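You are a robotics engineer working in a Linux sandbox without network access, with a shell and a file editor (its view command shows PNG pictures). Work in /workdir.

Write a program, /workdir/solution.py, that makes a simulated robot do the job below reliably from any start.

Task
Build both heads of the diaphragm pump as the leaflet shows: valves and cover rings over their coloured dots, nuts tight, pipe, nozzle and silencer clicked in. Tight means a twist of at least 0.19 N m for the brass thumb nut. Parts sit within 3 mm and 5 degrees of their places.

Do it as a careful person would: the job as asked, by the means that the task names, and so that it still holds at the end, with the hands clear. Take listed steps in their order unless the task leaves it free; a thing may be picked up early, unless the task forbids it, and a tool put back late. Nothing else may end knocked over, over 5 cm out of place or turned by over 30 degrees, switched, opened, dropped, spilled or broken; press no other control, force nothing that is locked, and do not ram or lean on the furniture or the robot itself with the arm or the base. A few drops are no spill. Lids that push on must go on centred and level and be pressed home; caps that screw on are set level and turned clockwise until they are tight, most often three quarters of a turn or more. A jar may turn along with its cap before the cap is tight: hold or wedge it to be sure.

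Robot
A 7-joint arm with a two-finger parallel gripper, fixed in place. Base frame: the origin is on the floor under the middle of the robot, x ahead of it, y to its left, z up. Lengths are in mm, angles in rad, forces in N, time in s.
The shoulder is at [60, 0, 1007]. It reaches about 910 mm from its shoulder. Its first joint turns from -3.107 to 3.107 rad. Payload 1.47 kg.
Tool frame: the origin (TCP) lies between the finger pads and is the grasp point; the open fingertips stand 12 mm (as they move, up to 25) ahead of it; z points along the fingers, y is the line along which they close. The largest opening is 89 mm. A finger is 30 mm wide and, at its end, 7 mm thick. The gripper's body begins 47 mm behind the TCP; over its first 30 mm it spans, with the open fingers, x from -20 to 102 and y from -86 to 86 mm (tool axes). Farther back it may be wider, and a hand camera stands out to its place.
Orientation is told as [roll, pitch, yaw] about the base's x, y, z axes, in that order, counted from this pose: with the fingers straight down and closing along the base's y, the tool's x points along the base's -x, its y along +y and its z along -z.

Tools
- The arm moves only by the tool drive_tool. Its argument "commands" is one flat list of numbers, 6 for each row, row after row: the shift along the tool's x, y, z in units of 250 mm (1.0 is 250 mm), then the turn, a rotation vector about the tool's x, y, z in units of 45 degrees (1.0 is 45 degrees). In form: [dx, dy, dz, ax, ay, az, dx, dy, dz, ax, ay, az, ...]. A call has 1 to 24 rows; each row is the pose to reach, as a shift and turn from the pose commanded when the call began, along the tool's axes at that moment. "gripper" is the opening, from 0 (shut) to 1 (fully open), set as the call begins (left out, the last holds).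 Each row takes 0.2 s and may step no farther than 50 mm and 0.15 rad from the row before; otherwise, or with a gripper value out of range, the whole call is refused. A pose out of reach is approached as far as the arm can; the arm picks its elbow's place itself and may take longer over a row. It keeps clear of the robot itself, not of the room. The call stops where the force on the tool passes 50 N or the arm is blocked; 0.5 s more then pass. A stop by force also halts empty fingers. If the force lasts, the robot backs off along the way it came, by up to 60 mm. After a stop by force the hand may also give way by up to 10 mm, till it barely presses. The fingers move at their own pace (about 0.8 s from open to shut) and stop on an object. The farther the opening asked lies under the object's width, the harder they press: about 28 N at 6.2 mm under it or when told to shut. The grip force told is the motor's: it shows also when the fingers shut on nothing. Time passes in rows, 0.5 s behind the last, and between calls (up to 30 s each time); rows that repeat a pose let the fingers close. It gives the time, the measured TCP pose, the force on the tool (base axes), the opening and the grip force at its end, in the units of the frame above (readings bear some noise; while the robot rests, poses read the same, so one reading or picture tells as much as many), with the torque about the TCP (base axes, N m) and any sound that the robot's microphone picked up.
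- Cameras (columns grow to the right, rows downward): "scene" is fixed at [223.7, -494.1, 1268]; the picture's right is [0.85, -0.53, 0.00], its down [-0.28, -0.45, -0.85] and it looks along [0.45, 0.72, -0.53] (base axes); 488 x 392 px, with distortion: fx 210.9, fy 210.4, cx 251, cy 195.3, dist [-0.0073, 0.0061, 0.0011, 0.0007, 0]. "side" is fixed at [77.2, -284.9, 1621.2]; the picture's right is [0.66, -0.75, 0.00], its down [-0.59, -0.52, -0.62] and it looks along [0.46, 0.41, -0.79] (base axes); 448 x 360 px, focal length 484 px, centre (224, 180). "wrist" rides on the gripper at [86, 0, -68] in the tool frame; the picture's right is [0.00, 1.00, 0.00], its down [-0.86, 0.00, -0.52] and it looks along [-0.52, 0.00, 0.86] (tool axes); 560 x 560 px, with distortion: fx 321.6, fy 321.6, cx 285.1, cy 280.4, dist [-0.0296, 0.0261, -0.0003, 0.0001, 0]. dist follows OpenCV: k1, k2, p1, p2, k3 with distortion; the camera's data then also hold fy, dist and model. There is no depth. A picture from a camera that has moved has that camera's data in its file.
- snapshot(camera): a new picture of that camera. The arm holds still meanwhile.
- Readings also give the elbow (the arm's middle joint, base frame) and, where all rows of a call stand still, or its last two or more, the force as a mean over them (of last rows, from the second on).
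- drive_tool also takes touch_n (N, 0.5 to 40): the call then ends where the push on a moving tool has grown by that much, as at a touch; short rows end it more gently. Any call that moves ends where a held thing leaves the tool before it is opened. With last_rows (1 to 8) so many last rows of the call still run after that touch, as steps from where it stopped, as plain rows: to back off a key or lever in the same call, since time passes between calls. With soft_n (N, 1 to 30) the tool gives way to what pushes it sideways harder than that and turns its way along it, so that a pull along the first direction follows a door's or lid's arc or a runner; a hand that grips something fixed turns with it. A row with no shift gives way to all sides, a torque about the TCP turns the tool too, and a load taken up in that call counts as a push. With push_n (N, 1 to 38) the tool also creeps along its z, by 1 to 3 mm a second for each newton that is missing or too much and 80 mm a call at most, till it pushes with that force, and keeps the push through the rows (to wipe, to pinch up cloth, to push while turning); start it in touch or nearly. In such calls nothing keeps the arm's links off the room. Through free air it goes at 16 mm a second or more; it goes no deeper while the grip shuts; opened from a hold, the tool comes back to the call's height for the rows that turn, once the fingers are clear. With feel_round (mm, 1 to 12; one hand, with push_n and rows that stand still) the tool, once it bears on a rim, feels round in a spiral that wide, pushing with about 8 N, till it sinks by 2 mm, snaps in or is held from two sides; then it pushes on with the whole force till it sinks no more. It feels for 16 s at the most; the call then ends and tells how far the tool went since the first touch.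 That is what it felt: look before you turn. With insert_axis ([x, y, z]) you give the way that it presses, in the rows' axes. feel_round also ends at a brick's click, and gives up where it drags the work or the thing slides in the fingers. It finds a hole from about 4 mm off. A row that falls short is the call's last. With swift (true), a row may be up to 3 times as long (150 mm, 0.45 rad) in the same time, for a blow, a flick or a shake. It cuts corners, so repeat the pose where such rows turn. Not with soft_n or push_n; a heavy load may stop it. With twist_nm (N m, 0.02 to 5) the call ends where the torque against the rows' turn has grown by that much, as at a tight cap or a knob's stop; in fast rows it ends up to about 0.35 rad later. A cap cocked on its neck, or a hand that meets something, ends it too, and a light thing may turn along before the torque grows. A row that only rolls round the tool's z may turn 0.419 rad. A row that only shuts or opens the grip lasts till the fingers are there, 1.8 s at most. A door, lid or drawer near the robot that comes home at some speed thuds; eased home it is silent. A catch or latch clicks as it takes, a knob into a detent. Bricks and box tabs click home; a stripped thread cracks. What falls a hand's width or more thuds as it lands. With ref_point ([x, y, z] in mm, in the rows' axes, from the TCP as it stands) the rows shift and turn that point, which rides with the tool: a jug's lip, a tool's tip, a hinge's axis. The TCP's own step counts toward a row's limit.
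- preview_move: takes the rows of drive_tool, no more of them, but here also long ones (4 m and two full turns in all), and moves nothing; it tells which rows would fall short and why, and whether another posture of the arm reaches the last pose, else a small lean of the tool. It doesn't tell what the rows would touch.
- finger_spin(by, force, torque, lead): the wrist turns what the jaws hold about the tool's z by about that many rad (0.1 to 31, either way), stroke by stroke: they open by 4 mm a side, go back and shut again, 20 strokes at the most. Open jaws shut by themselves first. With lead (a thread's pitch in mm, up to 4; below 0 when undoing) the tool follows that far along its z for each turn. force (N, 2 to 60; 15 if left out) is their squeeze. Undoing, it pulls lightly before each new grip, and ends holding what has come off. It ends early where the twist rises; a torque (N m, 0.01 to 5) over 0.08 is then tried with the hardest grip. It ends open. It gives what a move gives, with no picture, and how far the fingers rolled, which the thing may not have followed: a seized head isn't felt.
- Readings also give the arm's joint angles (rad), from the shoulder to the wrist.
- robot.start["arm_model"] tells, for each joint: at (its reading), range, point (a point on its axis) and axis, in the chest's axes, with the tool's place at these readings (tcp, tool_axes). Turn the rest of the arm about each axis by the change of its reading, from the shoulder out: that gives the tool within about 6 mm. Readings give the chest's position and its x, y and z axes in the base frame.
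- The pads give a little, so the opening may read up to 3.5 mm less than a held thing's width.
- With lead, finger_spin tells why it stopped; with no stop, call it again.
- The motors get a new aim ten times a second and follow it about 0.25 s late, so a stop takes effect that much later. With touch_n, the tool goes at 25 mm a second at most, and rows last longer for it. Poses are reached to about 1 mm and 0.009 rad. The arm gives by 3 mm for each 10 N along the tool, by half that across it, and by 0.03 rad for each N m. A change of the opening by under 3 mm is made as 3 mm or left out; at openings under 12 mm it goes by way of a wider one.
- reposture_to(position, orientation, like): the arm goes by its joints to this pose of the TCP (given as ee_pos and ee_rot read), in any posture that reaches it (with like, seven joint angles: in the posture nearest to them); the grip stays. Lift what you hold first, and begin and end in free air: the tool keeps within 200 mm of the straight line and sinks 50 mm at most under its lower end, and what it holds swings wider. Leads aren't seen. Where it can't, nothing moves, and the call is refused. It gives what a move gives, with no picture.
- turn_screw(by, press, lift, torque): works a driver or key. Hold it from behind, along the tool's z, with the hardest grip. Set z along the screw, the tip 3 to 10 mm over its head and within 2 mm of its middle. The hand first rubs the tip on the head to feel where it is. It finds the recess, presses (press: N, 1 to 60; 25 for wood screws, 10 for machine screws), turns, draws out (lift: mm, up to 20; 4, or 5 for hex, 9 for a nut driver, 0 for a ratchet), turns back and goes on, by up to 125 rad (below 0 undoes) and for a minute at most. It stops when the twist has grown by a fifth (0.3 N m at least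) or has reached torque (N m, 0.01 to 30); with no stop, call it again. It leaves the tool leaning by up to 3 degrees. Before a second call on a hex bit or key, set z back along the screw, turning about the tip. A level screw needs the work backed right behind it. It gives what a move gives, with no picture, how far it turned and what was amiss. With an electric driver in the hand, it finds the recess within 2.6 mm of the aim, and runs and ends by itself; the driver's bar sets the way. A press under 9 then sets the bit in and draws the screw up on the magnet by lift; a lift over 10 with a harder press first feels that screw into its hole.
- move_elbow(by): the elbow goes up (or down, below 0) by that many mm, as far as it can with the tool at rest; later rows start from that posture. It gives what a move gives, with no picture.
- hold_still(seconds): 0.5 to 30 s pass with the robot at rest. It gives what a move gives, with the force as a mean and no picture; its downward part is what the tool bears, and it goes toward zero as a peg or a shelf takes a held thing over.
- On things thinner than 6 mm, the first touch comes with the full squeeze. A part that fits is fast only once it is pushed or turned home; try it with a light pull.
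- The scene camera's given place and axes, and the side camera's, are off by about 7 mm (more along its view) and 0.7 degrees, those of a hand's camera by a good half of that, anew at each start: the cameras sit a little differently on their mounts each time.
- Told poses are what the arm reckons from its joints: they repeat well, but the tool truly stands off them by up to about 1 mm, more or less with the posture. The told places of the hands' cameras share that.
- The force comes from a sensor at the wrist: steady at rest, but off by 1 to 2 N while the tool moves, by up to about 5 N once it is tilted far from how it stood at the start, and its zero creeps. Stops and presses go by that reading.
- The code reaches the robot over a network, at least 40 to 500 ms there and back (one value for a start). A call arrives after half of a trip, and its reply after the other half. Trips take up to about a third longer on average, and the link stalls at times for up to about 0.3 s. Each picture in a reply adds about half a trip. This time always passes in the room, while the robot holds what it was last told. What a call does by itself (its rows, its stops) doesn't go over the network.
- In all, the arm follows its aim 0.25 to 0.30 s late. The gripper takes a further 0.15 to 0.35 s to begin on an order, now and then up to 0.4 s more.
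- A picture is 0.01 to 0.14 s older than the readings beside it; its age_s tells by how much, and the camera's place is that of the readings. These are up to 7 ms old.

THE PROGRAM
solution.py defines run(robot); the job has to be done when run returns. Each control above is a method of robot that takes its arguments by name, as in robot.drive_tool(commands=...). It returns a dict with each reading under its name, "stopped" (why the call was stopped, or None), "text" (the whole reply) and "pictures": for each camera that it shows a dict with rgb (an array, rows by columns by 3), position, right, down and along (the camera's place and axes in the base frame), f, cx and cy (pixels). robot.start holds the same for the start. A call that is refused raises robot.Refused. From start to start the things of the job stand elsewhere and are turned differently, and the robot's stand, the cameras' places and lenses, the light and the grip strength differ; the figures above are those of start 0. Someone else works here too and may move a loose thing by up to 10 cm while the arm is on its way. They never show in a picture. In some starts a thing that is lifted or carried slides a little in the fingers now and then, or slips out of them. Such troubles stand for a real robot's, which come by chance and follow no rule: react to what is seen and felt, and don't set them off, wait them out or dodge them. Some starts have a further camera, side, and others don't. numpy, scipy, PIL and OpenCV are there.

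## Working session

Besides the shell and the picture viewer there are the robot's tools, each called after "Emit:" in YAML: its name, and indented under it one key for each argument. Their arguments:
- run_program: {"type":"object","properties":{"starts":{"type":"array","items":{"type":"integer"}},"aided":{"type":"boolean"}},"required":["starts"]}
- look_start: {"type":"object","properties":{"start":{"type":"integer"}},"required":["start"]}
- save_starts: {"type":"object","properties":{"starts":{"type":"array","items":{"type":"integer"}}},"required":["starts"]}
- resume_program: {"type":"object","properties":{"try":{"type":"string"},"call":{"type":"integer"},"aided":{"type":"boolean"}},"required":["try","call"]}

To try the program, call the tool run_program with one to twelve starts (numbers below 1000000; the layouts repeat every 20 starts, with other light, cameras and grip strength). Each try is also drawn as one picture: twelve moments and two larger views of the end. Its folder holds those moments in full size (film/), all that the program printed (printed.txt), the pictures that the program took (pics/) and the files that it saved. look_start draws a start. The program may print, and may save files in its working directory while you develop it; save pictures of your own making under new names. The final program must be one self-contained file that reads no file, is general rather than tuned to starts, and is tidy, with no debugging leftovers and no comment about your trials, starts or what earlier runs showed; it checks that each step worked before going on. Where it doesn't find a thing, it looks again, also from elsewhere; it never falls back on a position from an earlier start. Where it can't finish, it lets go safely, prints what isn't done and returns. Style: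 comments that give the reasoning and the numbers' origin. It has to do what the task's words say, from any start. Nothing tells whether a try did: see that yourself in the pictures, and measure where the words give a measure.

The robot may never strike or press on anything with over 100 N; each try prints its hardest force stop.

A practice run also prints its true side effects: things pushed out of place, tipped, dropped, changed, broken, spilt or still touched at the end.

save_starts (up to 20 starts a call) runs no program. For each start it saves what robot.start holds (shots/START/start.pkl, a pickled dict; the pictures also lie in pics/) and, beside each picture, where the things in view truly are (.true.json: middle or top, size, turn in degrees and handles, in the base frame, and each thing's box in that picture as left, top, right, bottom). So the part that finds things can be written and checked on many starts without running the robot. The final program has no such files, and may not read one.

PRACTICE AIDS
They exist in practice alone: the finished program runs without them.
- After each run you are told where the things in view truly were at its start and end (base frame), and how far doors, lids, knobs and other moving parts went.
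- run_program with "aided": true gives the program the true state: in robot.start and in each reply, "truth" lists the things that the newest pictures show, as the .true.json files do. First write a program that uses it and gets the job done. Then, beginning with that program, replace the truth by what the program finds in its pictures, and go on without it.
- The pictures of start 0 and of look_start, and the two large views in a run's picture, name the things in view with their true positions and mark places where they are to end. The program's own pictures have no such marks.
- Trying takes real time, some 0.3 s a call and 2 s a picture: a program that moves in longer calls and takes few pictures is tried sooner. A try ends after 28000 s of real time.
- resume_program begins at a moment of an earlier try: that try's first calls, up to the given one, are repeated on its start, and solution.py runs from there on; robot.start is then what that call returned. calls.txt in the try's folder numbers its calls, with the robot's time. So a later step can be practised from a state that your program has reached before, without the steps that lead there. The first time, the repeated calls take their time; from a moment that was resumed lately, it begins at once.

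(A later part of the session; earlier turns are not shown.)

Emit:
resume_program:
  try: "022_start148"
  call: 535
  aided: true

```text
start 148: the program ran to its end; ended at 943 s after 45 calls; force stops 0; side effects: none; picture: runs/023_start148/film.png
truly, at the start (base frame, mm): pump crankcase middle [436.0, 60.0, 784.0], turned -4.0 degrees; black diaphragm middle [501.0, 397.0, 736.0], turned -87.0 degrees; cream valve block middle [355.0, -92.0, 732.0], turned 89.0 degrees; green check valve middle [334.0, 195.0, 730.0], turned -33.0 degrees; red check valve middle [379.0, 277.0, 730.0], turned 180.0 degrees; blue head cover middle [638.0, -221.0, 734.0], turned -80.0 degrees; black diaphragm middle [505.0, 333.0, 736.0], turned -87.0 degrees; cream valve block middle [401.0, -221.0, 732.0], turned -5.0 degrees; green check valve middle [596.0, 209.0, 730.0], turned -122.0 degrees; red check valve middle [629.0, 109.0, 730.0], turned -170.0 degrees; silver head cover middle [493.0, -104.0, 734.0], turned -117.0 degrees; brass thumb nut middle [350.0, 237.0, 727.0], turned 118.0 degrees; brass thumb nut middle [514.0, 200.0, 727.0], turned -58.0 degrees; brass thumb nut middle [378.0, 334.0, 727.0], turned 61.0 degrees; brass thumb nut middle [366.0, 393.0, 727.0], turned -28.0 degrees; copper bridge pipe middle [451.0, 311.0, 751.0], turned -87.0 degrees
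truly, at the end (base frame, mm): pump crankcase middle [436.0, 60.0, 784.0], turned -4.0 degrees; black diaphragm middle [488.0, 6.0, 785.0], turned -49.0 degrees; cream valve block middle [378.0, 14.0, 798.0], turned 177.0 degrees; green check valve middle [364.0, 15.0, 811.0], turned -37.0 degrees; red check valve middle [502.0, 6.0, 811.0], turned -140.0 degrees; blue head cover middle [378.0, 14.0, 824.0], turned -4.0 degrees; black diaphragm middle [378.0, 14.0, 785.0], turned -19.0 degrees; cream valve block middle [488.0, 6.0, 798.0], turned 177.0 degrees; green check valve middle [474.0, 7.0, 811.0], turned -171.0 degrees; red check valve middle [392.0, 13.0, 811.0], turned 126.0 degrees; silver head cover middle [488.0, 6.0, 824.0], turned -4.0 degrees; brass thumb nut middle [350.0, 237.0, 727.0], turned 118.0 degrees; brass thumb nut middle [485.0, -29.0, 845.0], turned -153.0 degrees; brass thumb nut middle [378.0, 334.0, 727.0], turned 61.0 degrees; brass thumb nut middle [366.0, 393.0, 727.0], turned -28.0 degrees; copper bridge pipe middle [451.0, 311.0, 751.0], turned -87.0 degrees
37.5 [-0.05, 0.03, -0.01] {'centre': [485.0, -29.0, 845.0], 'yaw': -150.0, 'tilt': 0, 'foot_top_z': [838.0, 853.0]}
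0 [0.0, 0.02, 0.19] -2.374 27.9 {'centre': [485.0, -29.0, 845.0], 'yaw': -150.0, 'tilt': 0, 'foot_top_z': [838.0, 853.0]} None
1 [0.05, 0.13, 0.02] -2.389 28.0 {'centre': [485.0, -29.0, 845.0], 'yaw': -150.0, 'tilt': 0, 'foot_top_z': [838.0, 853.0]} None
2 [-0.17, 0.0, 0.18] -2.403 27.5 {'centre': [485.0, -29.0, 845.0], 'yaw': -150.0, 'tilt': 0, 'foot_top_z': [838.0, 853.0]} None
3 [-0.04, 0.03, 0.21] -2.409 28.5 {'centre': [485.0, -29.0, 845.0], 'yaw': -150.0, 'tilt': 0, 'foot_top_z': [838.0, 853.0]} None
4 [0.12, 0.1, 0.14] -2.423 28.1 {'centre': [485.0, -29.0, 845.0], 'yaw': -151.0, 'tilt': 0, 'foot_top_z': [838.0, 853.0]} None
5 [0.09, 0.07, 0.05] -2.436 27.2 {'centre': [485.0, -29.0, 845.0], 'yaw': -151.0, 'tilt': 0, 'foot_top_z': [838.0, 853.0]} None
6 [0.12, 0.12, 0.05] -2.449 28.2 {'centre': [485.0, -29.0, 845.0], 'yaw': -151.0, 'tilt': 0, 'foot_top_z': [838.0, 853.0]} None
7 [0.13, 0.1, 0.25] -2.463 27.6 {'centre': [485.0, -29.0, 845.0], 'yaw': -151.0, 'tilt': 0, 'foot_top_z': [838.0, 853.0]} None
8 [-0.17, 0.03, 0.1] -2.491 27.8 {'centre': [485.0, -29.0, 845.0], 'yaw': -152.0, 'tilt': 0, 'foot_top_z': [838.0, 853.0]} None
9 [0.16, 0.14, 0.14] -2.518 27.9 {'centre': [485.0, -29.0, 845.0], 'yaw': -152.0, 'tilt': 0, 'foot_top_z': [838.0, 853.0]} None
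10 [-0.11, 0.07, 0.1] -2.552 27.7 {'centre': [485.0, -29.0, 845.0], 'yaw': -152.0, 'tilt': 0, 'foot_top_z': [838.0, 853.0]} None
11 [0.03, 0.04, 0.23] -2.58 28.3 {'centre': [485.0, -29.0, 845.0], 'yaw': -152.0, 'tilt': 0, 'foot_top_z': [838.0, 853.0]} None
12 [0.19, 0.13, 0.07] -2.608 28.1 {'centre': [485.0, -29.0, 845.0], 'yaw': -153.0, 'tilt': 0, 'foot_top_z': [838.0, 853.0]} None
13 [0.16, 0.09, 0.12] -2.642 28.3 {'centre': [485.0, -29.0, 845.0], 'yaw': -153.0, 'tilt': 0, 'foot_top_z': [838.0, 853.0]} None
```

```bash
cd /workdir; wc -l src/*.py; cat dev/build.sh; cat dev/devhead.py; cat src/10_geometry.py
```

```text
   252 src/10_geometry.py
   200 src/20_kit.py
   165 src/30_vision.py
   229 src/35_finding.py
   264 src/40_arm.py
   181 src/50_planning.py
   267 src/60_bench.py
   510 src/70_building.py
  2068 total
#!/bin/bash
# usage: build.sh [extra.py]   (dev build)   |  build.sh final
cd /workdir
if [ "$1" = final ]; then cat src/*.py | grep -v '#DEV$' > solution.py
else cat dev/devhead.py src/*.py $1 > solution.py; fi
python3 -c "import ast;ast.parse(open('solution.py').read())"
import pickle as _pk, numpy as _np, cv2 as _cv2, time as _time
_np.set_printoptions(precision=2,suppress=True,linewidth=250)
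_LAST=[None]; _LOG=open('log.txt','w'); _REC=[]; _N=[0]; _PICS=[0]
def log(*a):
    print(f'[{len(_REC)}]',*[round(float(x),3) if isinstance(x,(float,_np.floating)) else x for x in a],file=_LOG,flush=True)
def extra(reply):
    std=('clock','ee_pos','ee_rot','contact_force','ft_torque','finger_gap','grasp_force','joint angles','elbow','chest','joints allow','truth','stops so far','mean force')
    return ' | '.join(l.replace('the force on the tool changed by as much as was asked','TOUCH').split('; the commanded')[0] for l in reply['text'].split('\n') if not l.startswith(std))
class Recorder:
    def __init__(s,robot):
        s._r=robot; s.start=robot.start; s.Refused=robot.Refused; s._f=open('rec.pkl','wb'); s._save('start',{},robot.start)
    def _save(s,n,kw,o):
        q=dict(o); q['pictures']={c:{**p,'rgb':_cv2.imencode('.png',p['rgb'])[1]} for c,p in o['pictures'].items() if c=='wrist'}
        _pk.dump((n,kw,q),s._f); s._f.flush()
    def __getattr__(s,n):
        def f(**kw):
            t=_time.time(); o=getattr(s._r,n)(**kw); o['wall']=(t,_time.time()); _LAST[0]=o; _REC.append(n); s._save(n,kw,o); return o
        return f
def overlay(view,items,name,size=280):
    im=_cv2.resize(view.rgb.astype('uint8')[:,:,::-1],None,fx=2,fy=2,interpolation=_cv2.INTER_CUBIC)
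    for shape,pose,others in items:
        for u in view.edges_of(shape,pose,others)[1]: _cv2.circle(im,tuple(int(a) for a in (u+.5)*2),1,(255,0,255),-1)
    _cv2.imwrite(f'o{len(_REC):04d}_{name}.jpg',im,[_cv2.IMWRITE_JPEG_QUALITY,88])
DEG=_np.array([1,1,1,57.3,57.3,57.3])
import os as _os
SKIP_NUTS=False
def check_map(b): log('map',[(p.kind.name[:6],p.pose[:2,3].round().tolist()) for p in b.bench.loose if p.pocket is None],b.arm.reply['clock'],_time.process_time())
def dev_trouble(b):
    try: overlay(View(b.robot.snapshot(camera="wrist")["pictures"]["wrist"],b.arm.gap,b.arm.correction),[],"trouble")
    except Exception as e: log('no picture',e)
from functools import cached_property, lru_cache
from itertools import islice, product
from operator import itemgetter

import cv2
import numpy as np
from scipy.spatial.transform import Rotation

PI = np.pi


# ---------------------------------------------------------------------------
# Poses (4 x 4 matrices; mm and rad)
# ---------------------------------------------------------------------------

def pose_of(position, rotation):
    pose = np.eye(4)
    pose[:3, :3], pose[:3, 3] = rotation, position
    return pose


def frame(x=0.0, y=0.0, z=0.0, yaw=0.0):
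    """An upright frame."""
    return pose_of((x, y, z), Rotation.from_euler("z", yaw).as_matrix())


def twist(step):
    """A shift and a rotation vector, six numbers, as a pose."""
    return pose_of(step[:3], Rotation.from_rotvec(step[3:]).as_matrix())


def tilted(about_x, about_y=0.0):
    return pose_of((0, 0, 0), Rotation.from_euler("xy", [about_x, about_y]).as_matrix())


def inverse(pose):
    return pose_of(-pose[:3, :3].T @ pose[:3, 3], pose[:3, :3].T)


def apply(pose, points):
    return np.asarray(points, float) @ pose[:3, :3].T + pose[:3, 3]


def raised(pose, height):
    return frame(z=height) @ pose


def at_height(pose, z):
    return raised(pose, z - pose[2, 3])


def yaw_of(pose):
    return np.arctan2(pose[1, 0], pose[0, 0])


def lean_of(pose):
    """The angle between a frame's z and the vertical."""
    return np.arccos(np.clip(pose[2, 2], -1, 1))


def apart(a, b):
    """The level distance between two poses."""
    return np.linalg.norm(a[:2, 3] - b[:2, 3])


def wrap(angle):
    return (angle + PI) % (2 * PI) - PI


def unit(vectors):
    return vectors / np.maximum(np.linalg.norm(vectors, axis=-1, keepdims=True), 1e-9)


# ---------------------------------------------------------------------------
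# Shapes: edges to match with a picture, and solids that hide or obstruct
# ---------------------------------------------------------------------------
# An edge is (points, tangents, radius). With a radius it is one side of a
# tube's outline, which moves round the tube with the viewpoint.

def ring(x, y, z, radius):
    count = int(16 + 3.2 * radius)
    angle = (np.arange(count) + 0.5) * 2 * PI / count
    c, s = np.cos(angle), np.sin(angle)
    return [(np.c_[x + radius * c, y + radius * s, np.full(count, z)],
             np.c_[-s, c, 0 * c], np.zeros(count))]


def line(a, b, radius=0.0, spacing=2.5):
    a, b = np.array(a, float), np.array(b, float)
    count = max(3, int(np.linalg.norm(b - a) / spacing))
    share = (np.arange(count)[:, None] + 0.5) / count
    return [(a + (b - a) * share, np.tile(unit(b - a), (count, 1)), np.full(count, radius))]


def tube(a, b, radius, spacing=1.5):
    return line(a, b, radius, spacing) + line(b, a, radius, spacing)


def rectangle(half_x, half_y, z, corner):
    """The four straight sides of a rectangle with rounded corners."""
    x, y = half_x - corner, half_y - corner
    return [edge for s in (-1, 1)
            for edge in line((-x, s * half_y, z), (x, s * half_y, z))
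            + line((s * half_x, -y, z), (s * half_x, y, z))]


def box(low, high):
    return [(False, np.array(low, float), np.array(high, float))]


def post(x, y, bottom, top, radius):
    return [(True, np.array([x - radius, y - radius, bottom], float),
             np.array([x + radius, y + radius, top], float))]


def surface(is_round, low, high, spacing):
    axes = [np.linspace(a, b, int(np.ceil((b - a) / spacing)) + 1) for a, b in zip(low, high)]
    grid = np.stack(np.meshgrid(*axes), axis=-1).reshape(-1, 3)
    grid = grid[np.any((grid == low) | (grid == high), axis=1)]
    if is_round:
        middle = (low + high)[:2] / 2
        out = grid[:, :2] - middle
        grid[:, :2] = middle + unit(out) * np.abs(out).max(axis=1, keepdims=True)
    return grid


class Shape:
    def __init__(self, edges, solids):
        self.edges = edges
        self.points, self.tangents, self.radii = (
            np.concatenate([edge[i] for edge in edges or ring(0, 0, 0, 0)]) for i in range(3))
        self.solids = solids
        bounds = np.array([corner for _, *corners in solids for corner in corners])
        self.top, self.corners = bounds[:, 2].max(), np.array(list(product(*zip(bounds.min(0), bounds.max(0)))))

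    @cached_property
    def skin(self):
        """Points on the solids, 5 mm apart at the most."""
        return np.concatenate([surface(*solid, 5) for solid in self.solids])

    def joined(self, other, offset):
        """This shape with another one added, shifted by offset."""
        return Shape(self.edges + [(other.points + offset, other.tangents, other.radii)],
                     self.solids + [(is_round, low + offset, high + offset) for is_round, low, high in other.solids])

    def outline(self, eye):
        """The edge points as seen from eye (in the shape's own frame)."""
        toward = eye - self.points
        toward -= self.tangents * np.sum(toward * self.tangents, axis=1, keepdims=True)
        sine = self.radii[:, None] / np.linalg.norm(toward, axis=1, keepdims=True)
        toward = unit(toward)
        across = np.cross(self.tangents, toward) * np.sqrt(np.maximum(1 - sine ** 2, 0))
        return self.points + self.radii[:, None] * (toward * sine + across)

    def hides(self, points, eye, grow):
        """Whether the sight lines from points to eye cross a solid, grown by some mm."""
        ray = eye - points
        ray = np.where(np.abs(ray) < 1e-9, 1e-9, ray)
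        hidden = np.zeros(len(points), bool)
        for is_round, low, high in self.solids:
            first, second = (low - grow - points) / ray, (high + grow - points) / ray
            enter = np.minimum(first, second).max(axis=1)
            leave = np.maximum(first, second).min(axis=1)
            if is_round:
                offset = points[:, :2] - (low + high)[:2] / 2
                radius = (high[0] - low[0]) / 2 + grow
                a, b = np.sum(ray[:, :2] ** 2, axis=1), np.sum(offset * ray[:, :2], axis=1)
                root = np.sqrt(np.maximum(b * b - a * (np.sum(offset ** 2, axis=1) - radius ** 2), 0))
                enter, leave = np.maximum(enter, (-b - root) / a), np.minimum(leave, (root - b) / a)
            hidden |= np.minimum(leave, 1) > np.maximum(enter, 0)
        return hidden

    def distances(self, points, limit):
        """How near the points (in the shape's frame) come to each solid, up to limit; below 0 is inside."""
        least, most = points.min(axis=0) - limit, points.max(axis=0) + limit
        nearest = []
        for is_round, low, high in self.solids:
            if np.all(low < most) and np.all(high > least):
                offset = np.abs(points[points[:, 2] < high[2] + limit] - (low + high) / 2)
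                out = offset - (high - low) / 2
                if is_round:
                    out = np.c_[np.hypot(offset[:, 0], offset[:, 1]) - (high - low)[0] / 2, out[:, 2]]
                nearest.append(np.min(np.linalg.norm(np.maximum(out, 0), axis=1) + np.minimum(out.max(axis=1), 0)))
        return [distance for distance in nearest if distance < limit]


def clearances(points, obstacles, limit):
    """The distances under limit between the points and the solids of the (shape, pose) pairs."""
    distances = []
    for shape, pose in obstacles:
        low = points[points[:, 2] < apply(pose, shape.corners)[:, 2].max() + limit]
        distances += shape.distances(apply(inverse(pose), low), limit) if len(low) else []
    return np.array(distances)


def clearance(points, obstacles, limit):
    return clearances(points, obstacles, limit).min(initial=limit)


def lathe(sections, rings):
    """A turned body about z: sections are (bottom, top, radius), rings its round edges as (z, radius)."""
    sides = [edge for bottom, top, radius in sections if top - bottom > 4
             for edge in tube((0, 0, bottom + 1), (0, 0, top - 1), radius)]
    return Shape(sides + [edge for z, radius in rings for edge in ring(0, 0, z, radius)],
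                 [solid for section in sections for solid in post(0, 0, *section)])


def ground(x, y, floor, things):
    """The height of the topmost solid at these places, of things that stand upright on floor."""
    heights = np.full(x.shape, float(floor))
    for shape, pose in things:
        local = apply(inverse(pose), np.stack([x, y, heights], axis=-1))[..., :2]
        for _, low, high in shape.solids if lean_of(pose) < 0.05 else ():
            inside = np.all((local > low[:2]) & (local < high[:2]), axis=-1)
            heights[inside] = np.maximum(heights[inside], pose[2, 3] + high[2])
    return heights


class Pattern:
    """A thing's colours from above, in percent of the bench's, as measured in survey pictures.

    patches are rounded boxes, painted in order. They are matched at height
    over the bench, on a grid of cell mm, through yaws up to period (0 for a
    round thing). weights are those of brightness, red-green and yellow-blue.
    """

    def __init__(self, patches, height, cell, period, weights=(1, 1, 1), border=8):
        self.patches, self.height, self.cell, self.period = patches, height, cell, period
        self.weights, self.border = weights, border
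        self.radius = max(np.hypot(abs(x) + half_x, abs(y) + half_y) + radius
                          for x, y, half_x, half_y, radius, _ in patches)

    def paint(self, x, y):
        """The colours at these places, and which of them lie within the border."""
        colours, window = np.full(x.shape + (3,), 100.0), np.zeros(x.shape, bool)
        for middle_x, middle_y, half_x, half_y, radius, colour in self.patches:
            distance = np.hypot(np.maximum(abs(x - middle_x) - half_x, 0), np.maximum(abs(y - middle_y) - half_y, 0))
            colours[distance <= radius] = colour
            window |= distance <= radius + self.border
        return colours, window


def patch(x, y, half_x, half_y, colour):
    return [(x, y, half_x, half_y, 0, colour)]


def spot(x, y, radius, colour):
    return [(x, y, 0, 0, radius, colour)]


def shifted(patches, offset):
    return [(x + offset[0], y + offset[1], *rest) for x, y, *rest in patches]
```

```bash
cd /workdir; cat src/20_kit.py
```

```text
# ---------------------------------------------------------------------------
# The kit. Sizes were measured by fitting these shapes to close pictures.
# ---------------------------------------------------------------------------

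BENCH_Z = 720.0                 # first guess; the calibration measures it
DECK = 66.2                     # the crankcase's top face over the bench
STUD_TOP = 128.0
HEAD_X, STUD_Y, PORT_X = 55.0, 35.5, 14.0
BLOCK_H, COVER_H, TRAY_H = 24.0, 28.0, 17.0
SIDES = (-1, 1)

# The crankcase's frame: origin on the bench under the middle of the deck,
# x to the right as one faces the name plate, y toward the motor.
CASE = Shape(
    rectangle(88, 46, DECK, 9)
    + [edge for s in SIDES for radius in (5, 11) for edge in ring(s * HEAD_X, 0, DECK, radius)]
    + [edge for s in SIDES for t in SIDES
       for edge in tube((s * HEAD_X, t * STUD_Y, DECK + 4), (s * HEAD_X, t * STUD_Y, STUD_TOP - 2), 2.8, 3)],
    box((-88, -46, 0), (88, 46, DECK)) + box((-37, 46, 0), (37, 146, 78)) + box((-22, 66, 70), (22, 116, 97))
    + [solid for s in SIDES for t in SIDES for solid in post(s * HEAD_X, t * STUD_Y, DECK, STUD_TOP, 2.8)])
CASE_PATCHES = (patch(0, 0, 88, 46, (90, 90, 93)) + patch(0, 84, 34, 38, (52, 68, 90))
                + patch(0, 133, 30, 11, (55, 55, 57)) + patch(0, 90, 18, 18, (68, 72, 78))
                + spot(-HEAD_X, 0, 11, (120, 120, 120)) + spot(HEAD_X, 0, 11, (120, 120, 120)))

TRAY = Shape(rectangle(90, 56, TRAY_H, 6), box((-90, -56, 0), (90, 56, TRAY_H)))
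TRAY_PATCHES = patch(0, 0, 90, 56, (122, 123, 123))

# The leaflet is only an obstacle: an A3 sheet that leans back at 61 degrees.
# Its pattern is its pale lower margin, with bare bench in front and at both ends.
LEAFLET = Shape([edge for a, b in (((-210, 0), (210, 0)), ((-210, 0), (-210, 297)), ((210, 0), (210, 297)))
                 for edge in line((*a, 0), (*b, 0), spacing=8)], box((-210, 0, -150), (210, 297, 0)))
LEAFLET_LEAN = twist([0, 0, 0, np.radians(61), 0, 0])
LEAFLET_PATTERN = Pattern(patch(0, 0, 290, 16, (100, 100, 100)) + patch(0, 8, 210, 8, (150, 147, 138)),
                          height=5, cell=5, period=2 * PI, border=0)


class Kind:
    """A sort of part. Its origin is the middle of the face that it rests on when fitted.

    patches are its colours when upright, pattern its looks on the bench, and
    period the turn after which it looks the same (0 if it is round).
    An upright part is gripped across its width, with the fingertips at one of
    the heights tips. A fallen one is gripped at one of the holds: a point, the
    axis along which the fingers close (0 for x, 2 for z) and the width there.
    rests are the tilts about x at which it can be let go so that it stays
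    upright, on its side and upside down. marks are points that look red (1)
    or green (-1). A reversible part is the same at both ends.
    """

    def __init__(self, name, shape, patches, pattern, period, width, tips, holds, rests, marks=(), is_reversible=False):
        self.name, self.shape, self.patches, self.pattern, self.period = name, shape, patches, pattern, period
        self.width, self.tips, self.holds, self.rests, self.marks = width, tips, holds, rests, marks
        low, high = shape.skin.min(axis=0), shape.skin.max(axis=0)
        self.below = max(-low[2], 0)            # how far a stem reaches under the origin
        self.middle = (low + high) / 2
        self.radius = np.linalg.norm(shape.skin - self.middle, axis=1).max()
        self.flip = frame(*self.middle) @ tilted(PI) @ frame(*-self.middle)
        self.is_plate, self.is_reversible = width > 50, is_reversible


# Let go at a slight tilt, a stubby part settles by itself; the valve would topple only at 0.6.
STUBBY_RESTS = ((0, 0.2), (PI / 2, PI / 2 + 0.2), (PI,))


def plate(name, height, rings, patches, period, marks=()):
    """rings are the round edges of its ports and hollows, as (x, z, radius)."""
    corners = [(s * 24, t * 40) for s in SIDES for t in SIDES]
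    shape = Shape(rectangle(28, 44, height, 4) + rectangle(28, 44, 0, 4)
                  + [edge for corner in corners for edge in tube((*corner, 3), (*corner, height - 3), 4, 2.5)]
                  + [edge for s in SIDES for z in (0, height) for edge in ring(0, s * STUD_Y, z, 3.5)]
                  + [edge for x, z, radius in rings for edge in ring(x, 0, z, radius)],
                  box((-28, -44, 0), (28, 44, height)))
    holds = ([((0, y, height / 2), 0, 56) for y in (0, -30, 30)]
             + [((x, y, height / 2), 2, height) for x in (-16, 16) for y in (0, -30, 30)])
    return Kind(name, shape, patches, Pattern(patches, height, 3, period), period, 56, (5, 11, height - 8), holds,
                ((0,), (PI / 2,), (PI,)), marks)


def ports(colour):
    return spot(-PORT_X, 0, 7.5, colour) + spot(PORT_X, 0, 7.5, colour)


def cover(name, colour):
    """Its green ring is on -x, its red ring on +x."""
    patches = (patch(0, 0, 28, 44, colour) + spot(-PORT_X, 0, 12, (80, 135, 100))
               + spot(PORT_X, 0, 12, (165, 90, 95)) + ports(0.7 * np.array(colour)))
    rings = [(s * PORT_X, z, radius) for s in SIDES for z, radius in ((COVER_H, 8), (COVER_H, 12), (0, 8))]
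    marks = [(ring(s * PORT_X, 0, COVER_H, 10)[0][0], s) for s in SIDES]
    return plate(name, COVER_H, rings, patches, 2 * PI, marks)


def valve(name, colour):
    """Its shiny top may look white, and the yellow tape may lie under it: only red and green count."""
    rings = [(10 + s * z, radius) for s in SIDES for z, radius in ((10, 3.55), (10, 6.25), (9.1, 7), (0.75, 7))]
    shape = lathe([(0, 0.9, 6.25), (0.9, 19.1, 7), (19.1, 20, 6.25)], rings)
    patches = spot(0, 0, 7.5, colour)
    holds = [((0, 0, z), 0, 14) for z in (10, 5, 14.5, 17)] + [((0, 0, 10), 2, 20)]
    return Kind(name, shape, patches, Pattern(patches, 14, 2, 0, (0.15, 1.3, 0.2)), 0, 14, (12, 14), holds,
                STUBBY_RESTS[:2], [(ring(0, 0, 17, 5.5)[0][0], np.sign(colour[0] - colour[1]))], True)


def diaphragm():
    """Let go at a tilt of up to 1.4, it drops onto its rim and stem."""
    shape = lathe([(-12, 0, 4), (0, 2, 23), (2, 10.6, 13), (10.6, 11.6, 12.2)],
                  [(-12, 4), (0, 23.1), (2, 23.1), (10.6, 13.1), (11.6, 12.2)])
    black = spot(0, 0, 23, (55, 54, 54))
    return Kind("diaphragm", shape, black + spot(0, 0, 13, (134, 131, 126)), Pattern(black, 10, 3, 0), 0, 26, (3.5,),
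                [((0, 0, 7), 0, 26), ((0, 0, 1), 0, 46)], ((0,), (1.2, 1.3), (PI,)))


def nut():
    shape = lathe([(0, 5, 10), (5, 14.9, 12.3)], [(14.9, 3.3), (14.9, 12), (5, 12.3), (0, 10), (0, 3.3)])
    patches = spot(0, 0, 12.5, (152, 125, 67)) + spot(0, 0, 3.5, (90, 75, 45))
    holds = [((0, 0, z), 0, 24.6) for z in (10, 7, 13)] + [((0, 0, 7.5), 2, 15)]
    return Kind("thumb nut", shape, patches, Pattern(patches, 13, 2, 0, (0.5, 1, 1)), 0, 24.6, (4, 7), holds,
                STUBBY_RESTS)


# The pipe, the nozzle and the silencer have the same push-in stem and collar.
# The pipe's collars are chamfered.
STEM_RINGS = [(-12.6, 6.5), (-6.5, 7)]
PLUG = lathe([(-12.6, 0, 7), (0, 8.3, 10)], STEM_RINGS + [(0, 10), (8.3, 10)])
PIPE_PLUG = lathe([(-12.6, 0, 7), (0, 7.2, 10), (7.2, 8.3, 9)], STEM_RINGS + [(0.5, 10), (7.2, 10), (8, 9.15)])


def pipe():
    """It lies on its collars and its bar, at a tilt of 1.75."""
    shape = Shape(tube((-26, 0, 34.4), (26, 0, 34.4), 5.9), box((-44, -4.2, 30.2), (44, 4.2, 38.6)))
    for s in SIDES:
        leg = Shape(tube((0, 0, 10), (0, 0, 20), 5.9), post(0, 0, 8.3, 34, 5.9))
        shape = shape.joined(PIPE_PLUG.joined(leg, np.zeros(3)), np.array([s * 41, 0, 0]))
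    copper = (125, 85, 55)
    lying = patch(0, 20, 47, 6, copper) + patch(-41, -3, 7, 23, copper) + patch(41, -3, 7, 23, copper)
    holds = [((s * 41, 0, 6.5), 0, 20) for s in SIDES] + [((0, 0, 34.4), 2, 11.8)]
    return Kind("pipe", shape, patch(0, 0, 47, 7, copper), Pattern(lying, 10, 3, 2 * PI, (0.15, 1, 1)), PI, 11.8,
                (23.5,), holds, ((0,), (1.75,)))


def nozzle():
    """It lies on its collar and its tip, at a tilt of 1.75."""
    shape = PLUG.joined(lathe([(8.3, 33.5, 5.5)], [(33.5, 3.1)]), np.zeros(3))
    green = (44, 77, 49)
    holds = [((0, 0, 6.5), 0, 20), ((0, 0, 16), 0, 12), ((0, 0, 26), 0, 12), ((0, 0, 10.5), 2, 46)]
    return Kind("nozzle", shape, spot(0, 0, 10, green), Pattern(patch(0, 0, 22, 7, green), 10, 2, PI, (0.15, 1.3, 0.2)),
                0, 12, (10.5,), holds, ((0,), (1.75,)))


def silencer():
    shape = PLUG.joined(lathe([(9, 42.5, 10.8)], [(42.5, 10.6)]), np.zeros(3))
    holds = [((0, 0, z), 0, 21.6) for z in (15, 25, 35)] + [((0, 0, 15), 2, 55)]
    return Kind("silencer", shape, spot(0, 0, 11, (66, 36, 36)),
                Pattern(patch(0, 0, 26, 10, (110, 55, 55)), 14, 3, PI, (0.15, 1.3, 0.2)),
                0, 22, (20,), holds, ((0,), (PI / 2,), (PI,)))


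BLOCK = plate("valve block", BLOCK_H, [(-PORT_X, BLOCK_H, 7.3), (PORT_X, BLOCK_H, 7.3), (0, 0, 24)],
              patch(0, 0, 28, 44, (180, 169, 144)) + ports((113, 105, 88)), PI)
GREEN_VALVE, RED_VALVE = valve("green valve", (70, 118, 80)), valve("red valve", (140, 75, 72))
BLUE_COVER, SILVER_COVER = cover("blue cover", (46, 78, 129)), cover("silver cover", (148, 147, 146))
DIAPHRAGM, NUT, PIPE, NOZZLE, SILENCER = diaphragm(), nut(), pipe(), nozzle(), silencer()
PLUGS = (PIPE, NOZZLE, SILENCER)

# The tray's pockets hold these parts upright by their stems.
POCKETS = [(DIAPHRAGM, -62, 28), (DIAPHRAGM, 2, 28), (NOZZLE, 62, 28), (SILENCER, -62, -27), (PIPE, 21, -27)]


class Seat:
    """Where a part belongs, in the crankcase's frame.

    entry is how far over its seat the part first meets its stud or hole, and
    rest how far over it stands till it is screwed or pressed home. guides are
    the fitted parts that have its hole (none: the crankcase has it).
    """

    def __init__(self, kind, x, y, z, entry, guides=(), rest=0.0):
        self.kind, self.entry, self.guides, self.rest = kind, entry, guides, rest
        self.offset, self.pose = np.array([x, y, z], float), frame(x, y, z)


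def leaflet_steps():
    """The leaflet's steps in order; the seats within a step may be filled in any order.

    The dots on the crankcase read green, red, green, red from the left.
    """
    block_top = DECK + BLOCK_H
    cover_top = block_top + COVER_H
    diaphragms = [Seat(DIAPHRAGM, s * HEAD_X, 0, DECK, DIAPHRAGM.below) for s in SIDES]
    blocks = [Seat(BLOCK, s * HEAD_X, 0, DECK, STUD_TOP - DECK) for s in SIDES]
    valves = [Seat(kind, block.offset[0] + x, 0, block_top - 9.5, 9.5, [block])
              for block in blocks for kind, x in ((GREEN_VALVE, -PORT_X), (RED_VALVE, PORT_X))]
    covers = [Seat(kind, s * HEAD_X, 0, block_top, STUD_TOP - block_top)
              for s, kind in zip(SIDES, (BLUE_COVER, SILVER_COVER))]
    nuts = [Seat(NUT, s * HEAD_X, t * STUD_Y, cover_top, STUD_TOP - cover_top, rest=5.5)
            for s in SIDES for t in SIDES]
    pipe = [Seat(PIPE, 0, 0, cover_top, PIPE.below, covers, rest=2)]
    ends = [Seat(kind, s * (HEAD_X + PORT_X), 0, cover_top, kind.below, [under], rest)
            for s, kind, under, rest in zip(SIDES, (NOZZLE, SILENCER), covers, (7, 3))]
    return [diaphragms, blocks, valves, covers, nuts, pipe, ends]
```

```bash
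cd /workdir; cat src/30_vision.py src/35_finding.py
```

```text
# ---------------------------------------------------------------------------
# Fitting shapes to pictures
# ---------------------------------------------------------------------------

# The wrist camera's told place and axes in the tool frame, from comparing
# told camera poses with told tool poses.
MOUNT = pose_of((86.55, 0.0, -67.5), np.array(
    [[0, 1, 0], [-0.85568, 0, -0.5175], [-0.5175, 0, 0.85568]]).T)


class View:
    """A wrist picture, with the tool's pose and the hand's opening at that moment."""

    def __init__(self, picture, gap, correction):
        self.rgb = picture["rgb"].astype(np.float32)
        # The square root evens out edges in shadow and edges in light.
        self.tones = 20 * np.sqrt(self.rgb + 8)
        axes = np.column_stack([picture["right"], picture["down"], picture["along"]])
        self.told = pose_of(picture["position"], Rotation.from_matrix(axes).as_matrix())
        self.tool = self.told @ inverse(MOUNT)
        self.camera = self.told @ correction
        self.gap = gap
        self.focal = np.array([picture["f"], picture.get("fy", picture["f"])])
        self.centre = np.array([picture["cx"], picture["cy"]]) - 0.5
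        self.lens = np.array(picture.get("dist", np.zeros(5)), float)

    @property
    def eye(self):
        return self.camera[:3, 3]

    def project(self, points):
        local = (points - self.eye) @ self.camera[:3, :3]
        depth = np.maximum(local[..., 2], 1e-3)
        x, y = np.clip(local[..., 0] / depth, -2, 2), np.clip(local[..., 1] / depth, -2, 2)
        k1, k2, p1, p2, k3 = self.lens
        r2 = x * x + y * y
        radial = 1 + r2 * (k1 + r2 * (k2 + r2 * k3))
        return self.centre + self.focal * np.stack(
            [x * radial + 2 * p1 * x * y + p2 * (r2 + 2 * x * x),
             y * radial + 2 * p2 * x * y + p1 * (r2 + 2 * y * y)], axis=-1)

    def on_plane(self, pixels, z):
        """Where the rays through these pixels meet the level plane at z."""
        normal = (np.array(pixels, float).reshape(-1, 1, 2) - self.centre) / self.focal
        flat = cv2.undistortPoints(normal, np.eye(3), self.lens).reshape(-1, 2)
        rays = np.c_[flat, np.ones(len(flat))] @ self.camera[:3, :3].T
        return self.eye + rays * ((z - self.eye[2]) / np.minimum(rays[:, 2], -1e-3))[:, None]

    def shows(self, points, others=()):
        """Whether points are in the frame and hidden neither by the hand nor by others."""
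        pixels = self.project(points)
        seen = np.all((pixels > 5) & (pixels < np.array(self.rgb.shape[1::-1]) - 6), axis=1)
        for shape, pose in [(hand_shape(round(self.gap)), self.tool), *others]:
            back = inverse(pose)
            seen &= ~shape.hides(apply(back, points), apply(back, self.eye), 0.8)
        return seen

    def edges_of(self, shape, pose, others=()):
        """The shape's visible edge points, their pixels and the edges' normals in the picture."""
        eye = apply(inverse(pose), self.eye)
        local = shape.outline(eye)
        points = apply(pose, local)
        seen = ~shape.hides(local, eye, -0.4) & self.shows(points, others)
        points, tangents = points[seen], shape.tangents[seen] @ pose[:3, :3].T
        pixels = self.project(points)
        along = unit(self.project(points + 0.2 * tangents) - pixels)
        return points, pixels, along[:, ::-1] * [1, -1]

    def find_edges(self, pixels, normals, reach):
        """Along each normal: the offset (px) and the strength of the likeliest edge."""
        steps = np.arange(-reach - 1.5, reach + 1.51, 0.5)
        spots = pixels[:, None] + steps[:, None] * normals[:, None]
        along = (normals[:, ::-1] * [1, -1])[:, None]
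        profile = sum(sample(self.tones, spots + side * along) for side in (-1, 0, 1)) / 3
        slope = np.sqrt(np.mean((profile[:, 2:] - profile[:, :-2]) ** 2, axis=2))
        middle, steps = slope[:, 1:-1], steps[2:-2]
        is_peak = (middle >= slope[:, :-2]) & (middle > slope[:, 2:])
        merit = is_peak * np.sqrt(middle) * np.exp(-0.5 * (steps / (0.8 * reach)) ** 2)
        rows, best = np.arange(len(pixels)), merit.argmax(axis=1)
        before, peak, after = (slope[rows, best + i] for i in range(3))
        fine = 0.25 * (before - after) / np.minimum(before - 2 * peak + after, -1e-6)
        return steps[best] + np.clip(fine, -0.5, 0.5), np.where(merit[rows, best] > 0, peak, 0)

    def matches(self, shape, pose, others, reach):
        """Points, their misses (px), their weights and the misses' slope by position."""
        points, pixels, normals = self.edges_of(shape, pose, others)
        if len(points) == 0:
            return points, np.zeros(0), np.zeros(0), points
        miss, strength = self.find_edges(pixels, normals, reach)
        slope = np.column_stack([np.sum((self.project(points + 0.01 * axis) - pixels) * normals, axis=1)
                                 for axis in np.eye(3)]) / 0.01
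        # The cameras' grain makes slopes of up to about 3.
        return points, miss, np.clip((strength - 3) / 5, 0, 1), slope


def sample(image, pixels, method=cv2.INTER_CUBIC):
    pixels = pixels.astype(np.float32)
    return cv2.remap(image, pixels[..., 0], pixels[..., 1], method, borderMode=cv2.BORDER_REPLICATE)


def motion_slope(points, slope, pivot):
    """The misses' slope by a shift and turn along the axes of the frame pivot."""
    axes = pivot[:3, :3]
    return np.c_[slope @ axes, np.cross(points - pivot[:3, 3], slope) @ axes]


def solve_robustly(slopes, misses, weights, scale, stiffness, pull):
    """The step that best explains the misses; those beyond scale (px) fade out (Cauchy)."""
    step = np.zeros(slopes.shape[1])
    for round_ in range(6):
        fade = weights / (1 + ((misses - slopes @ step) / (scale * (3 if round_ == 0 else 1))) ** 2)
        normal = slopes.T @ (slopes * fade[:, None]) + np.diag(stiffness)
        step = np.linalg.solve(normal, slopes.T @ (fade * misses) - stiffness * pull)
    return step


class Fit:
    """A shape's pose, refined from a guess on the edges in some views.

    spread is how far the guess may be off (three shifts, three turns) along
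    the axes of pivot, a frame given in the shape's own. share is the part of
    the visible edge that lies on an edge of the pictures in the end.
    """

    def __init__(self, views, shape, guess, spread, others=(), pivot=np.eye(4), reaches=(5, 3, 2, 1.5)):
        def matches(reach):
            return map(np.concatenate, zip(*(view.matches(shape, self.pose, others, reach) for view in views)))

        stiffness = 1 / np.maximum(spread, 1e-5) ** 2
        self.pose, self.step = guess, np.zeros(6)
        for reach in reaches:
            points, miss, weight, slope = matches(reach)
            self.step += solve_robustly(motion_slope(points, slope, self.pose @ pivot), miss, weight,
                                        max(0.5, reach / 3), stiffness, self.step)
            self.pose = guess @ pivot @ twist(self.step) @ inverse(pivot)
        _, miss, weight, _ = matches(2)
        self.count = len(miss)
        self.share = np.sum(weight * (np.abs(miss) < 0.9)) / max(len(miss), 12)


def calibrate(views, shape, pose, correction, height_spread):
    """The camera's correction and the pump's pose that suit all the views at once, and the share of edges found.

    The views keep the cameras so found.
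    """
    # Expected errors: the mount 4 mm (more along its view) and 0.4 degrees;
    # the crankcase stands level; each told pose is good to 0.15 mm.
    spread = np.r_[4, 4, 10, np.full(3, 0.008), 20, 20, height_spread, 0.002, 0.002, 0.2, np.full(3 * len(views), 0.15)]
    total = np.zeros(len(spread))
    for reach in (9, 7, 5, 4, 3, 2, 2, 1.5):
        slopes, misses, weights = [], [], []
        for i, view in enumerate(views):
            view.camera = frame(*total[12 + 3 * i:15 + 3 * i]) @ view.told @ correction @ twist(total[:6])
            points, miss, weight, slope = view.matches(shape, pose @ twist(total[6:12]), (), reach)
            block = np.zeros((len(miss), len(spread)))
            block[:, :6] = -motion_slope(points, slope, view.camera)
            block[:, 6:12] = motion_slope(points, slope, pose @ twist(total[6:12]))
            block[:, 12 + 3 * i:15 + 3 * i] = -slope
            slopes.append(block), misses.append(miss), weights.append(weight)
        miss, weight = np.concatenate(misses), np.concatenate(weights)
        total += solve_robustly(np.vstack(slopes), miss, weight, max(0.5, reach / 3), spread ** -2, total)
    share = np.mean(weight * (np.abs(miss) < 0.9))
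    return correction @ twist(total[:6]), pose @ twist(total[6:12]), share


# ---------------------------------------------------------------------------
# Finding things: colour patterns matched with a top view made of several pictures
# ---------------------------------------------------------------------------

MAP_LOW, MAP_HIGH = np.array([120.0, -600.0]), np.array([1000.0, 740.0])      # all that the arm can reach


def shade_and_hue(tones, weights):
    """Log colours as brightness, red-green and yellow-blue."""
    mix = np.array([[1 / 3, 1 / 3, 1 / 3], [1, -1, 0], [0.5, 0.5, -1]]) * np.array(weights)[:, None]
    return (tones @ mix.T).astype(np.float32)


def bench_tone(views):
    """The log colour of the bench: the commonest one above the fingers, found by mean shift."""
    tones = np.concatenate([np.log(view.rgb[:400:6, ::6].reshape(-1, 3) + 8) for view in views])
    mode = np.median(tones, axis=0)
    for _ in range(4):
        distance = np.linalg.norm(shade_and_hue(tones - mode, (0.3, 1, 1)), axis=1)
        mode = np.median(tones[distance < np.percentile(distance, 30)], axis=0)
    return mode


def top_view(views, bench, pattern, others, supports):
    """Log colours over the bench's, on a grid at the pattern's height over the bench and the supports.

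    Only what lies at that height shows alike in all the pictures, so their
    median keeps it and blurs the rest.
    """
    cell = pattern.cell
    x, y = np.meshgrid(*(np.arange(low, high, cell) for low, high in zip(MAP_LOW, MAP_HIGH)))
    grid = np.stack([x, y, ground(x, y, bench, supports) + pattern.height], axis=-1)
    coarse = grid[::int(8 / cell), ::int(8 / cell)]
    layers = []
    for view in views:
        pixels = view.project(grid)
        seen = view.shows(coarse.reshape(-1, 3), others).reshape(coarse.shape[:2]).astype(np.uint8)
        seen = cv2.resize(cv2.erode(seen, np.ones((3, 3))), x.shape[::-1], interpolation=cv2.INTER_NEAREST)
        layer = np.log(sample(cv2.GaussianBlur(view.rgb, (0, 0), cell / 4), pixels, cv2.INTER_LINEAR) + 8)
        layer[(seen == 0) | (pixels[..., 1] > 470)] = np.nan
        layers.append(layer)
    layers = np.sort(layers, axis=0)
    count = np.maximum(np.sum(~np.isnan(layers), axis=0, keepdims=True), 1)
    median = sum(np.take_along_axis(layers, middle, 0)[0] for middle in ((count - 1) // 2, count // 2)) / 2
    return np.nan_to_num(median - bench_tone(views))


def match_pattern(views, pattern, bench, others, supports=()):
    """For each cell of the top view, the pattern's best score (1 is perfect) and its yaw there.

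    The score is Dice's, 2 a.b / (a.a + b.b), over the pattern and a border of
    bench round it; the mean brightness is left out.
    """
    cell = pattern.cell
    seen = shade_and_hue(top_view(views, bench, pattern, others, supports), pattern.weights)
    energy = np.sum(seen ** 2, axis=-1)
    half = int((pattern.radius + pattern.border) / cell) + 1
    fine = np.arange(-3 * half - 1, 3 * half + 2) * cell / 3
    x, y = np.meshgrid(fine, fine)
    best, yaws = np.full(energy.shape, -1, np.float32), np.zeros(energy.shape)

    def shrunk(image):
        return cv2.resize(image.astype(np.float32), (2 * half + 1,) * 2, interpolation=cv2.INTER_AREA)

    def summed(image, kernel):
        return cv2.filter2D(image, -1, kernel, borderType=cv2.BORDER_CONSTANT)

    # One step of yaw moves the pattern's farthest corner by two cells.
    for yaw in np.arange(0, pattern.period or 0.01, 2 / half):
        colours, window = pattern.paint(x * np.cos(yaw) + y * np.sin(yaw), y * np.cos(yaw) - x * np.sin(yaw))
        wanted, window = shade_and_hue(np.log(shrunk(colours) / 100), pattern.weights), shrunk(window)
        wanted[..., 0] -= np.average(wanted[..., 0], weights=window)
        common = sum(summed(seen[..., i], wanted[..., i] * window) for i in range(3))
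        score = 2 * common / (summed(energy, window) - summed(seen[..., 0], window) ** 2 / window.sum()
                              + np.sum(wanted ** 2 * window[..., None]))
        yaws[score > best] = yaw
        best = np.maximum(best, score)
    return best, yaws


def peaks(scores, yaws, pattern, bench, least):
    """Scores and poses of the local best matches, the best first."""
    size = 2 * int(min(pattern.radius, 25) / pattern.cell) + 1
    rows, columns = np.nonzero((scores > least) & (scores == cv2.dilate(scores, np.ones((size, size)))))
    found = [(scores[row, column], frame(*MAP_LOW + pattern.cell * np.array([column, row]), bench, yaws[row, column]))
             for row, column in zip(rows, columns)]
    return sorted(found, key=itemgetter(0), reverse=True)


def candidates(views, pattern, bench, least, others=()):
    return peaks(*match_pattern(views, pattern, bench, others), pattern, bench, least)


def find(views, shape, pattern, bench, others, count):
    """Up to count upright poses where both the colours and the edges suit, the likeliest first."""
    spread = [4, 4, 0, 0, 0, 0.05 if pattern.period else 0]
    free = [(score, pose) for score, pose in candidates(views, pattern, bench, 0.45, others)
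            if radius_of(pose) < 900 and clearance(raised(pose, 5)[None, :3, 3], others, 5) == 5]
    rated = []
    for score, pose in free[:16]:
        fit = Fit(views, shape, pose, spread, others, reaches=(4, 3, 2, 1.5))
        # Real things reach a sum of 1.2 (in blurred pictures) to 1.9; cables and tape up to 1.4.
        if score + fit.share > 1.15:
            rated.append((score + fit.share, fit.pose))
    found = []
    for merit, pose in sorted(rated, key=itemgetter(0), reverse=True):
        log("   candidate", pose[:2, 3], np.degrees(wrap(yaw_of(pose))), merit) if len(found) <= count else 0  #DEV
        if all(apart(pose, other) > pattern.radius for other in found):
            found.append(pose)
    return found[:count]


def find_leaflet(views, bench, others):
    """It faces the robot from behind the kit; the foot of a wall, which looks alike, lies farther off."""
    poses = [pose for _, pose in candidates(views, LEAFLET_PATTERN, bench, 0.6, others)
             if np.cos(yaw_of(pose) + PI / 2 - bearing(pose[:3, 3])) > 0.5 and radius_of(pose) > 450]
    fits = [Fit(views, LEAFLET, pose @ LEAFLET_LEAN, [15, 8, 0, 0, 0, 0.05], others, inverse(LEAFLET_LEAN),
                reaches=(12, 8, 5, 3, 2)) for pose in poses[:8]]
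    log("   leaflet", [(f.pose[:2, 3].round(), round(float(f.share), 2)) for f in fits])  #DEV
    return [fit.pose for fit in fits if fit.share > 0.4][:1]


# ---------------------------------------------------------------------------
# Finding how a part lies, whichever way it has fallen
# ---------------------------------------------------------------------------

def edge_maps(view, blur):
    """For eight directions: how near each pixel is to an edge across it; 1 on the edge, fading over blur px."""
    across, down = (cv2.Sobel(view.tones, cv2.CV_32F, *order) for order in ((1, 0), (0, 1)))
    slope = np.sqrt(np.mean((across + 1j * down) ** 2, axis=2))
    # Sobel's weights sum to 8; slopes of 3 are grain.
    edges = cv2.Canny(np.int16(slope.real), np.int16(slope.imag), 8 * 3, 8 * 5, L2gradient=True) > 0
    maps = []
    for direction in np.arange(8) * PI / 8:
        suits = edges & (np.abs(np.cos(np.angle(slope) - direction)) > np.cos(0.35))
        maps.append(np.exp(-0.5 * (cv2.distanceTransform(np.uint8(~suits), cv2.DIST_L2, 3) / blur) ** 2))
    return np.array(maps)


def resting(kind, attitude):
    """The part in that attitude, touching the plane z = 0 with its middle over the origin."""
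    pose = attitude @ frame(*-kind.middle)
    return raised(pose, -apply(pose, kind.shape.skin)[:, 2].min())


def attitudes(kind):
    """A round part may point anywhere; the others lie on one of their faces, or lean a little from it."""
    step = min(0.3, 7 / kind.radius)
    if not kind.period:
        return [frame(yaw=yaw) @ tilted(tilt) for tilt in np.linspace(0, PI, 13)
                for yaw in np.arange(0, 2 * PI, step / max(np.sin(tilt), 0.01))]
    faces = [tilted(tilts[0]) for tilts in kind.rests] + [tilted(0, PI / 2)] * kind.is_plate
    return [frame(yaw=yaw) @ tilted(*lean) @ face for face in faces for yaw in np.arange(0, 2 * PI, step)
            for lean in ((0, 0), (0.3, 0), (-0.3, 0), (0, 0.3), (0, -0.3))]


def rough_poses(views, kind, foot, taken):
    """The poses that put most of the part's edges near the pictures' edges.

    They lie round foot, a point on its support; it may also have sunk into a
    hole. taken are the middles of other parts, which it must not be mistaken for.
    """
    step = 1.5 + kind.radius / 12
    shifts = step * np.array(list(product(range(-4, 5), range(-4, 5), range(-5, 5))))
    maps = [edge_maps(view, 0.5 * step * view.focal[0] / np.linalg.norm(view.eye - foot)) for view in views]
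    offsets = [np.rint(view.project(foot + shifts) - view.project(foot)).astype(int) for view in views]
    rated = []
    for attitude in attitudes(kind):
        pose, total, count = frame(*foot) @ resting(kind, attitude), 0, 0
        for view, nearness, offset in zip(views, maps, offsets):
            _, pixels, normals = view.edges_of(kind.shape, pose)
            direction = np.rint(np.arctan2(normals[:, 1], normals[:, 0]) * 8 / PI).astype(int) % 8
            rows, columns = nearness.shape[1:]
            index = (direction * rows * columns + np.rint(pixels).astype(int) @ (1, columns))[:, None]
            total += nearness.take(index + offset @ (1, columns), mode="clip").sum(axis=0)
            count += len(pixels)
        total *= np.linalg.norm(apply(pose, kind.middle) + shifts[:, None] - taken, axis=2).min(axis=1, initial=9) >= 9
        rated.append((total.max() / max(count, 1), frame(*shifts[total.argmax()]) @ pose))
    return [pose for _, pose in sorted(rated, key=itemgetter(0), reverse=True)[:16]]


def level_pivot(kind, pose):
    """A level frame at the part's middle, given in the part's own."""
    return inverse(pose) @ frame(*apply(pose, kind.middle), yaw_of(pose))


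def locate(views, kind, foot, others, taken):
    """The best fit of the part near foot. A part and its upside-down twin differ only by a few edges, so both are tried."""
    def fitted(pose):
        return Fit(views, kind.shape, pose, [3, 3, 3, 0.2, 0.2, 0.2], others, frame(*kind.middle), (6, 4, 3, 2, 1.5))

    def hits_over_misses(fit):
        return fit.count * (fit.share - 0.6)

    best = max(map(fitted, rough_poses(views, kind, foot, taken)), key=hits_over_misses)
    flipped = fitted(best.pose @ kind.flip)
    log("   located", kind.name, [(apply(f.pose, kind.middle), round(np.degrees(lean_of(f.pose))), round(float(f.share), 2), f.count) for f in (best, flipped)])  #DEV
    return max(best, flipped, key=hits_over_misses)


def settled(kind, pose, bench):
    """The pose without a fit's noise: a face that is nearly level is level, and what nearly touches the bench does."""
    if kind.is_reversible and lean_of(pose) > PI / 2:
        pose = pose @ kind.flip
    # A round part's x is made level.
    turn = (pose if kind.period else frame(yaw=np.arctan2(pose[0, 2], -pose[1, 2])) @ tilted(lean_of(pose)))[:3, :3]
    up = max([*turn.T, *-turn.T], key=itemgetter(2))
    if up[2] > np.cos(0.1):
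        turn = Rotation.from_rotvec(np.cross(up, (0, 0, 1))).as_matrix() @ turn
    pose = pose_of(apply(pose, kind.middle) - turn @ kind.middle, turn)
    gap = foot_of(kind, pose)[2] - bench
    return raised(pose, -gap) if gap < 2.5 else pose


def foot_of(kind, pose):
    """The point under the part's middle that is as low as its lowest."""
    return np.r_[apply(pose, kind.middle)[:2], apply(pose, kind.shape.skin)[:, 2].min()]


def colours_suit(views, kind, pose):
    """Whether the part's red marks look red and its green marks green, taken together."""
    redness = 0
    for points, sign in kind.marks:
        for view in views:
            colours = sample(view.rgb, view.project(apply(pose, points))[None], cv2.INTER_LINEAR)
            redness += sign * np.mean(shade_and_hue(np.log(colours + 8), (1, 1, 1))[..., 1])
    return redness >= 0
```

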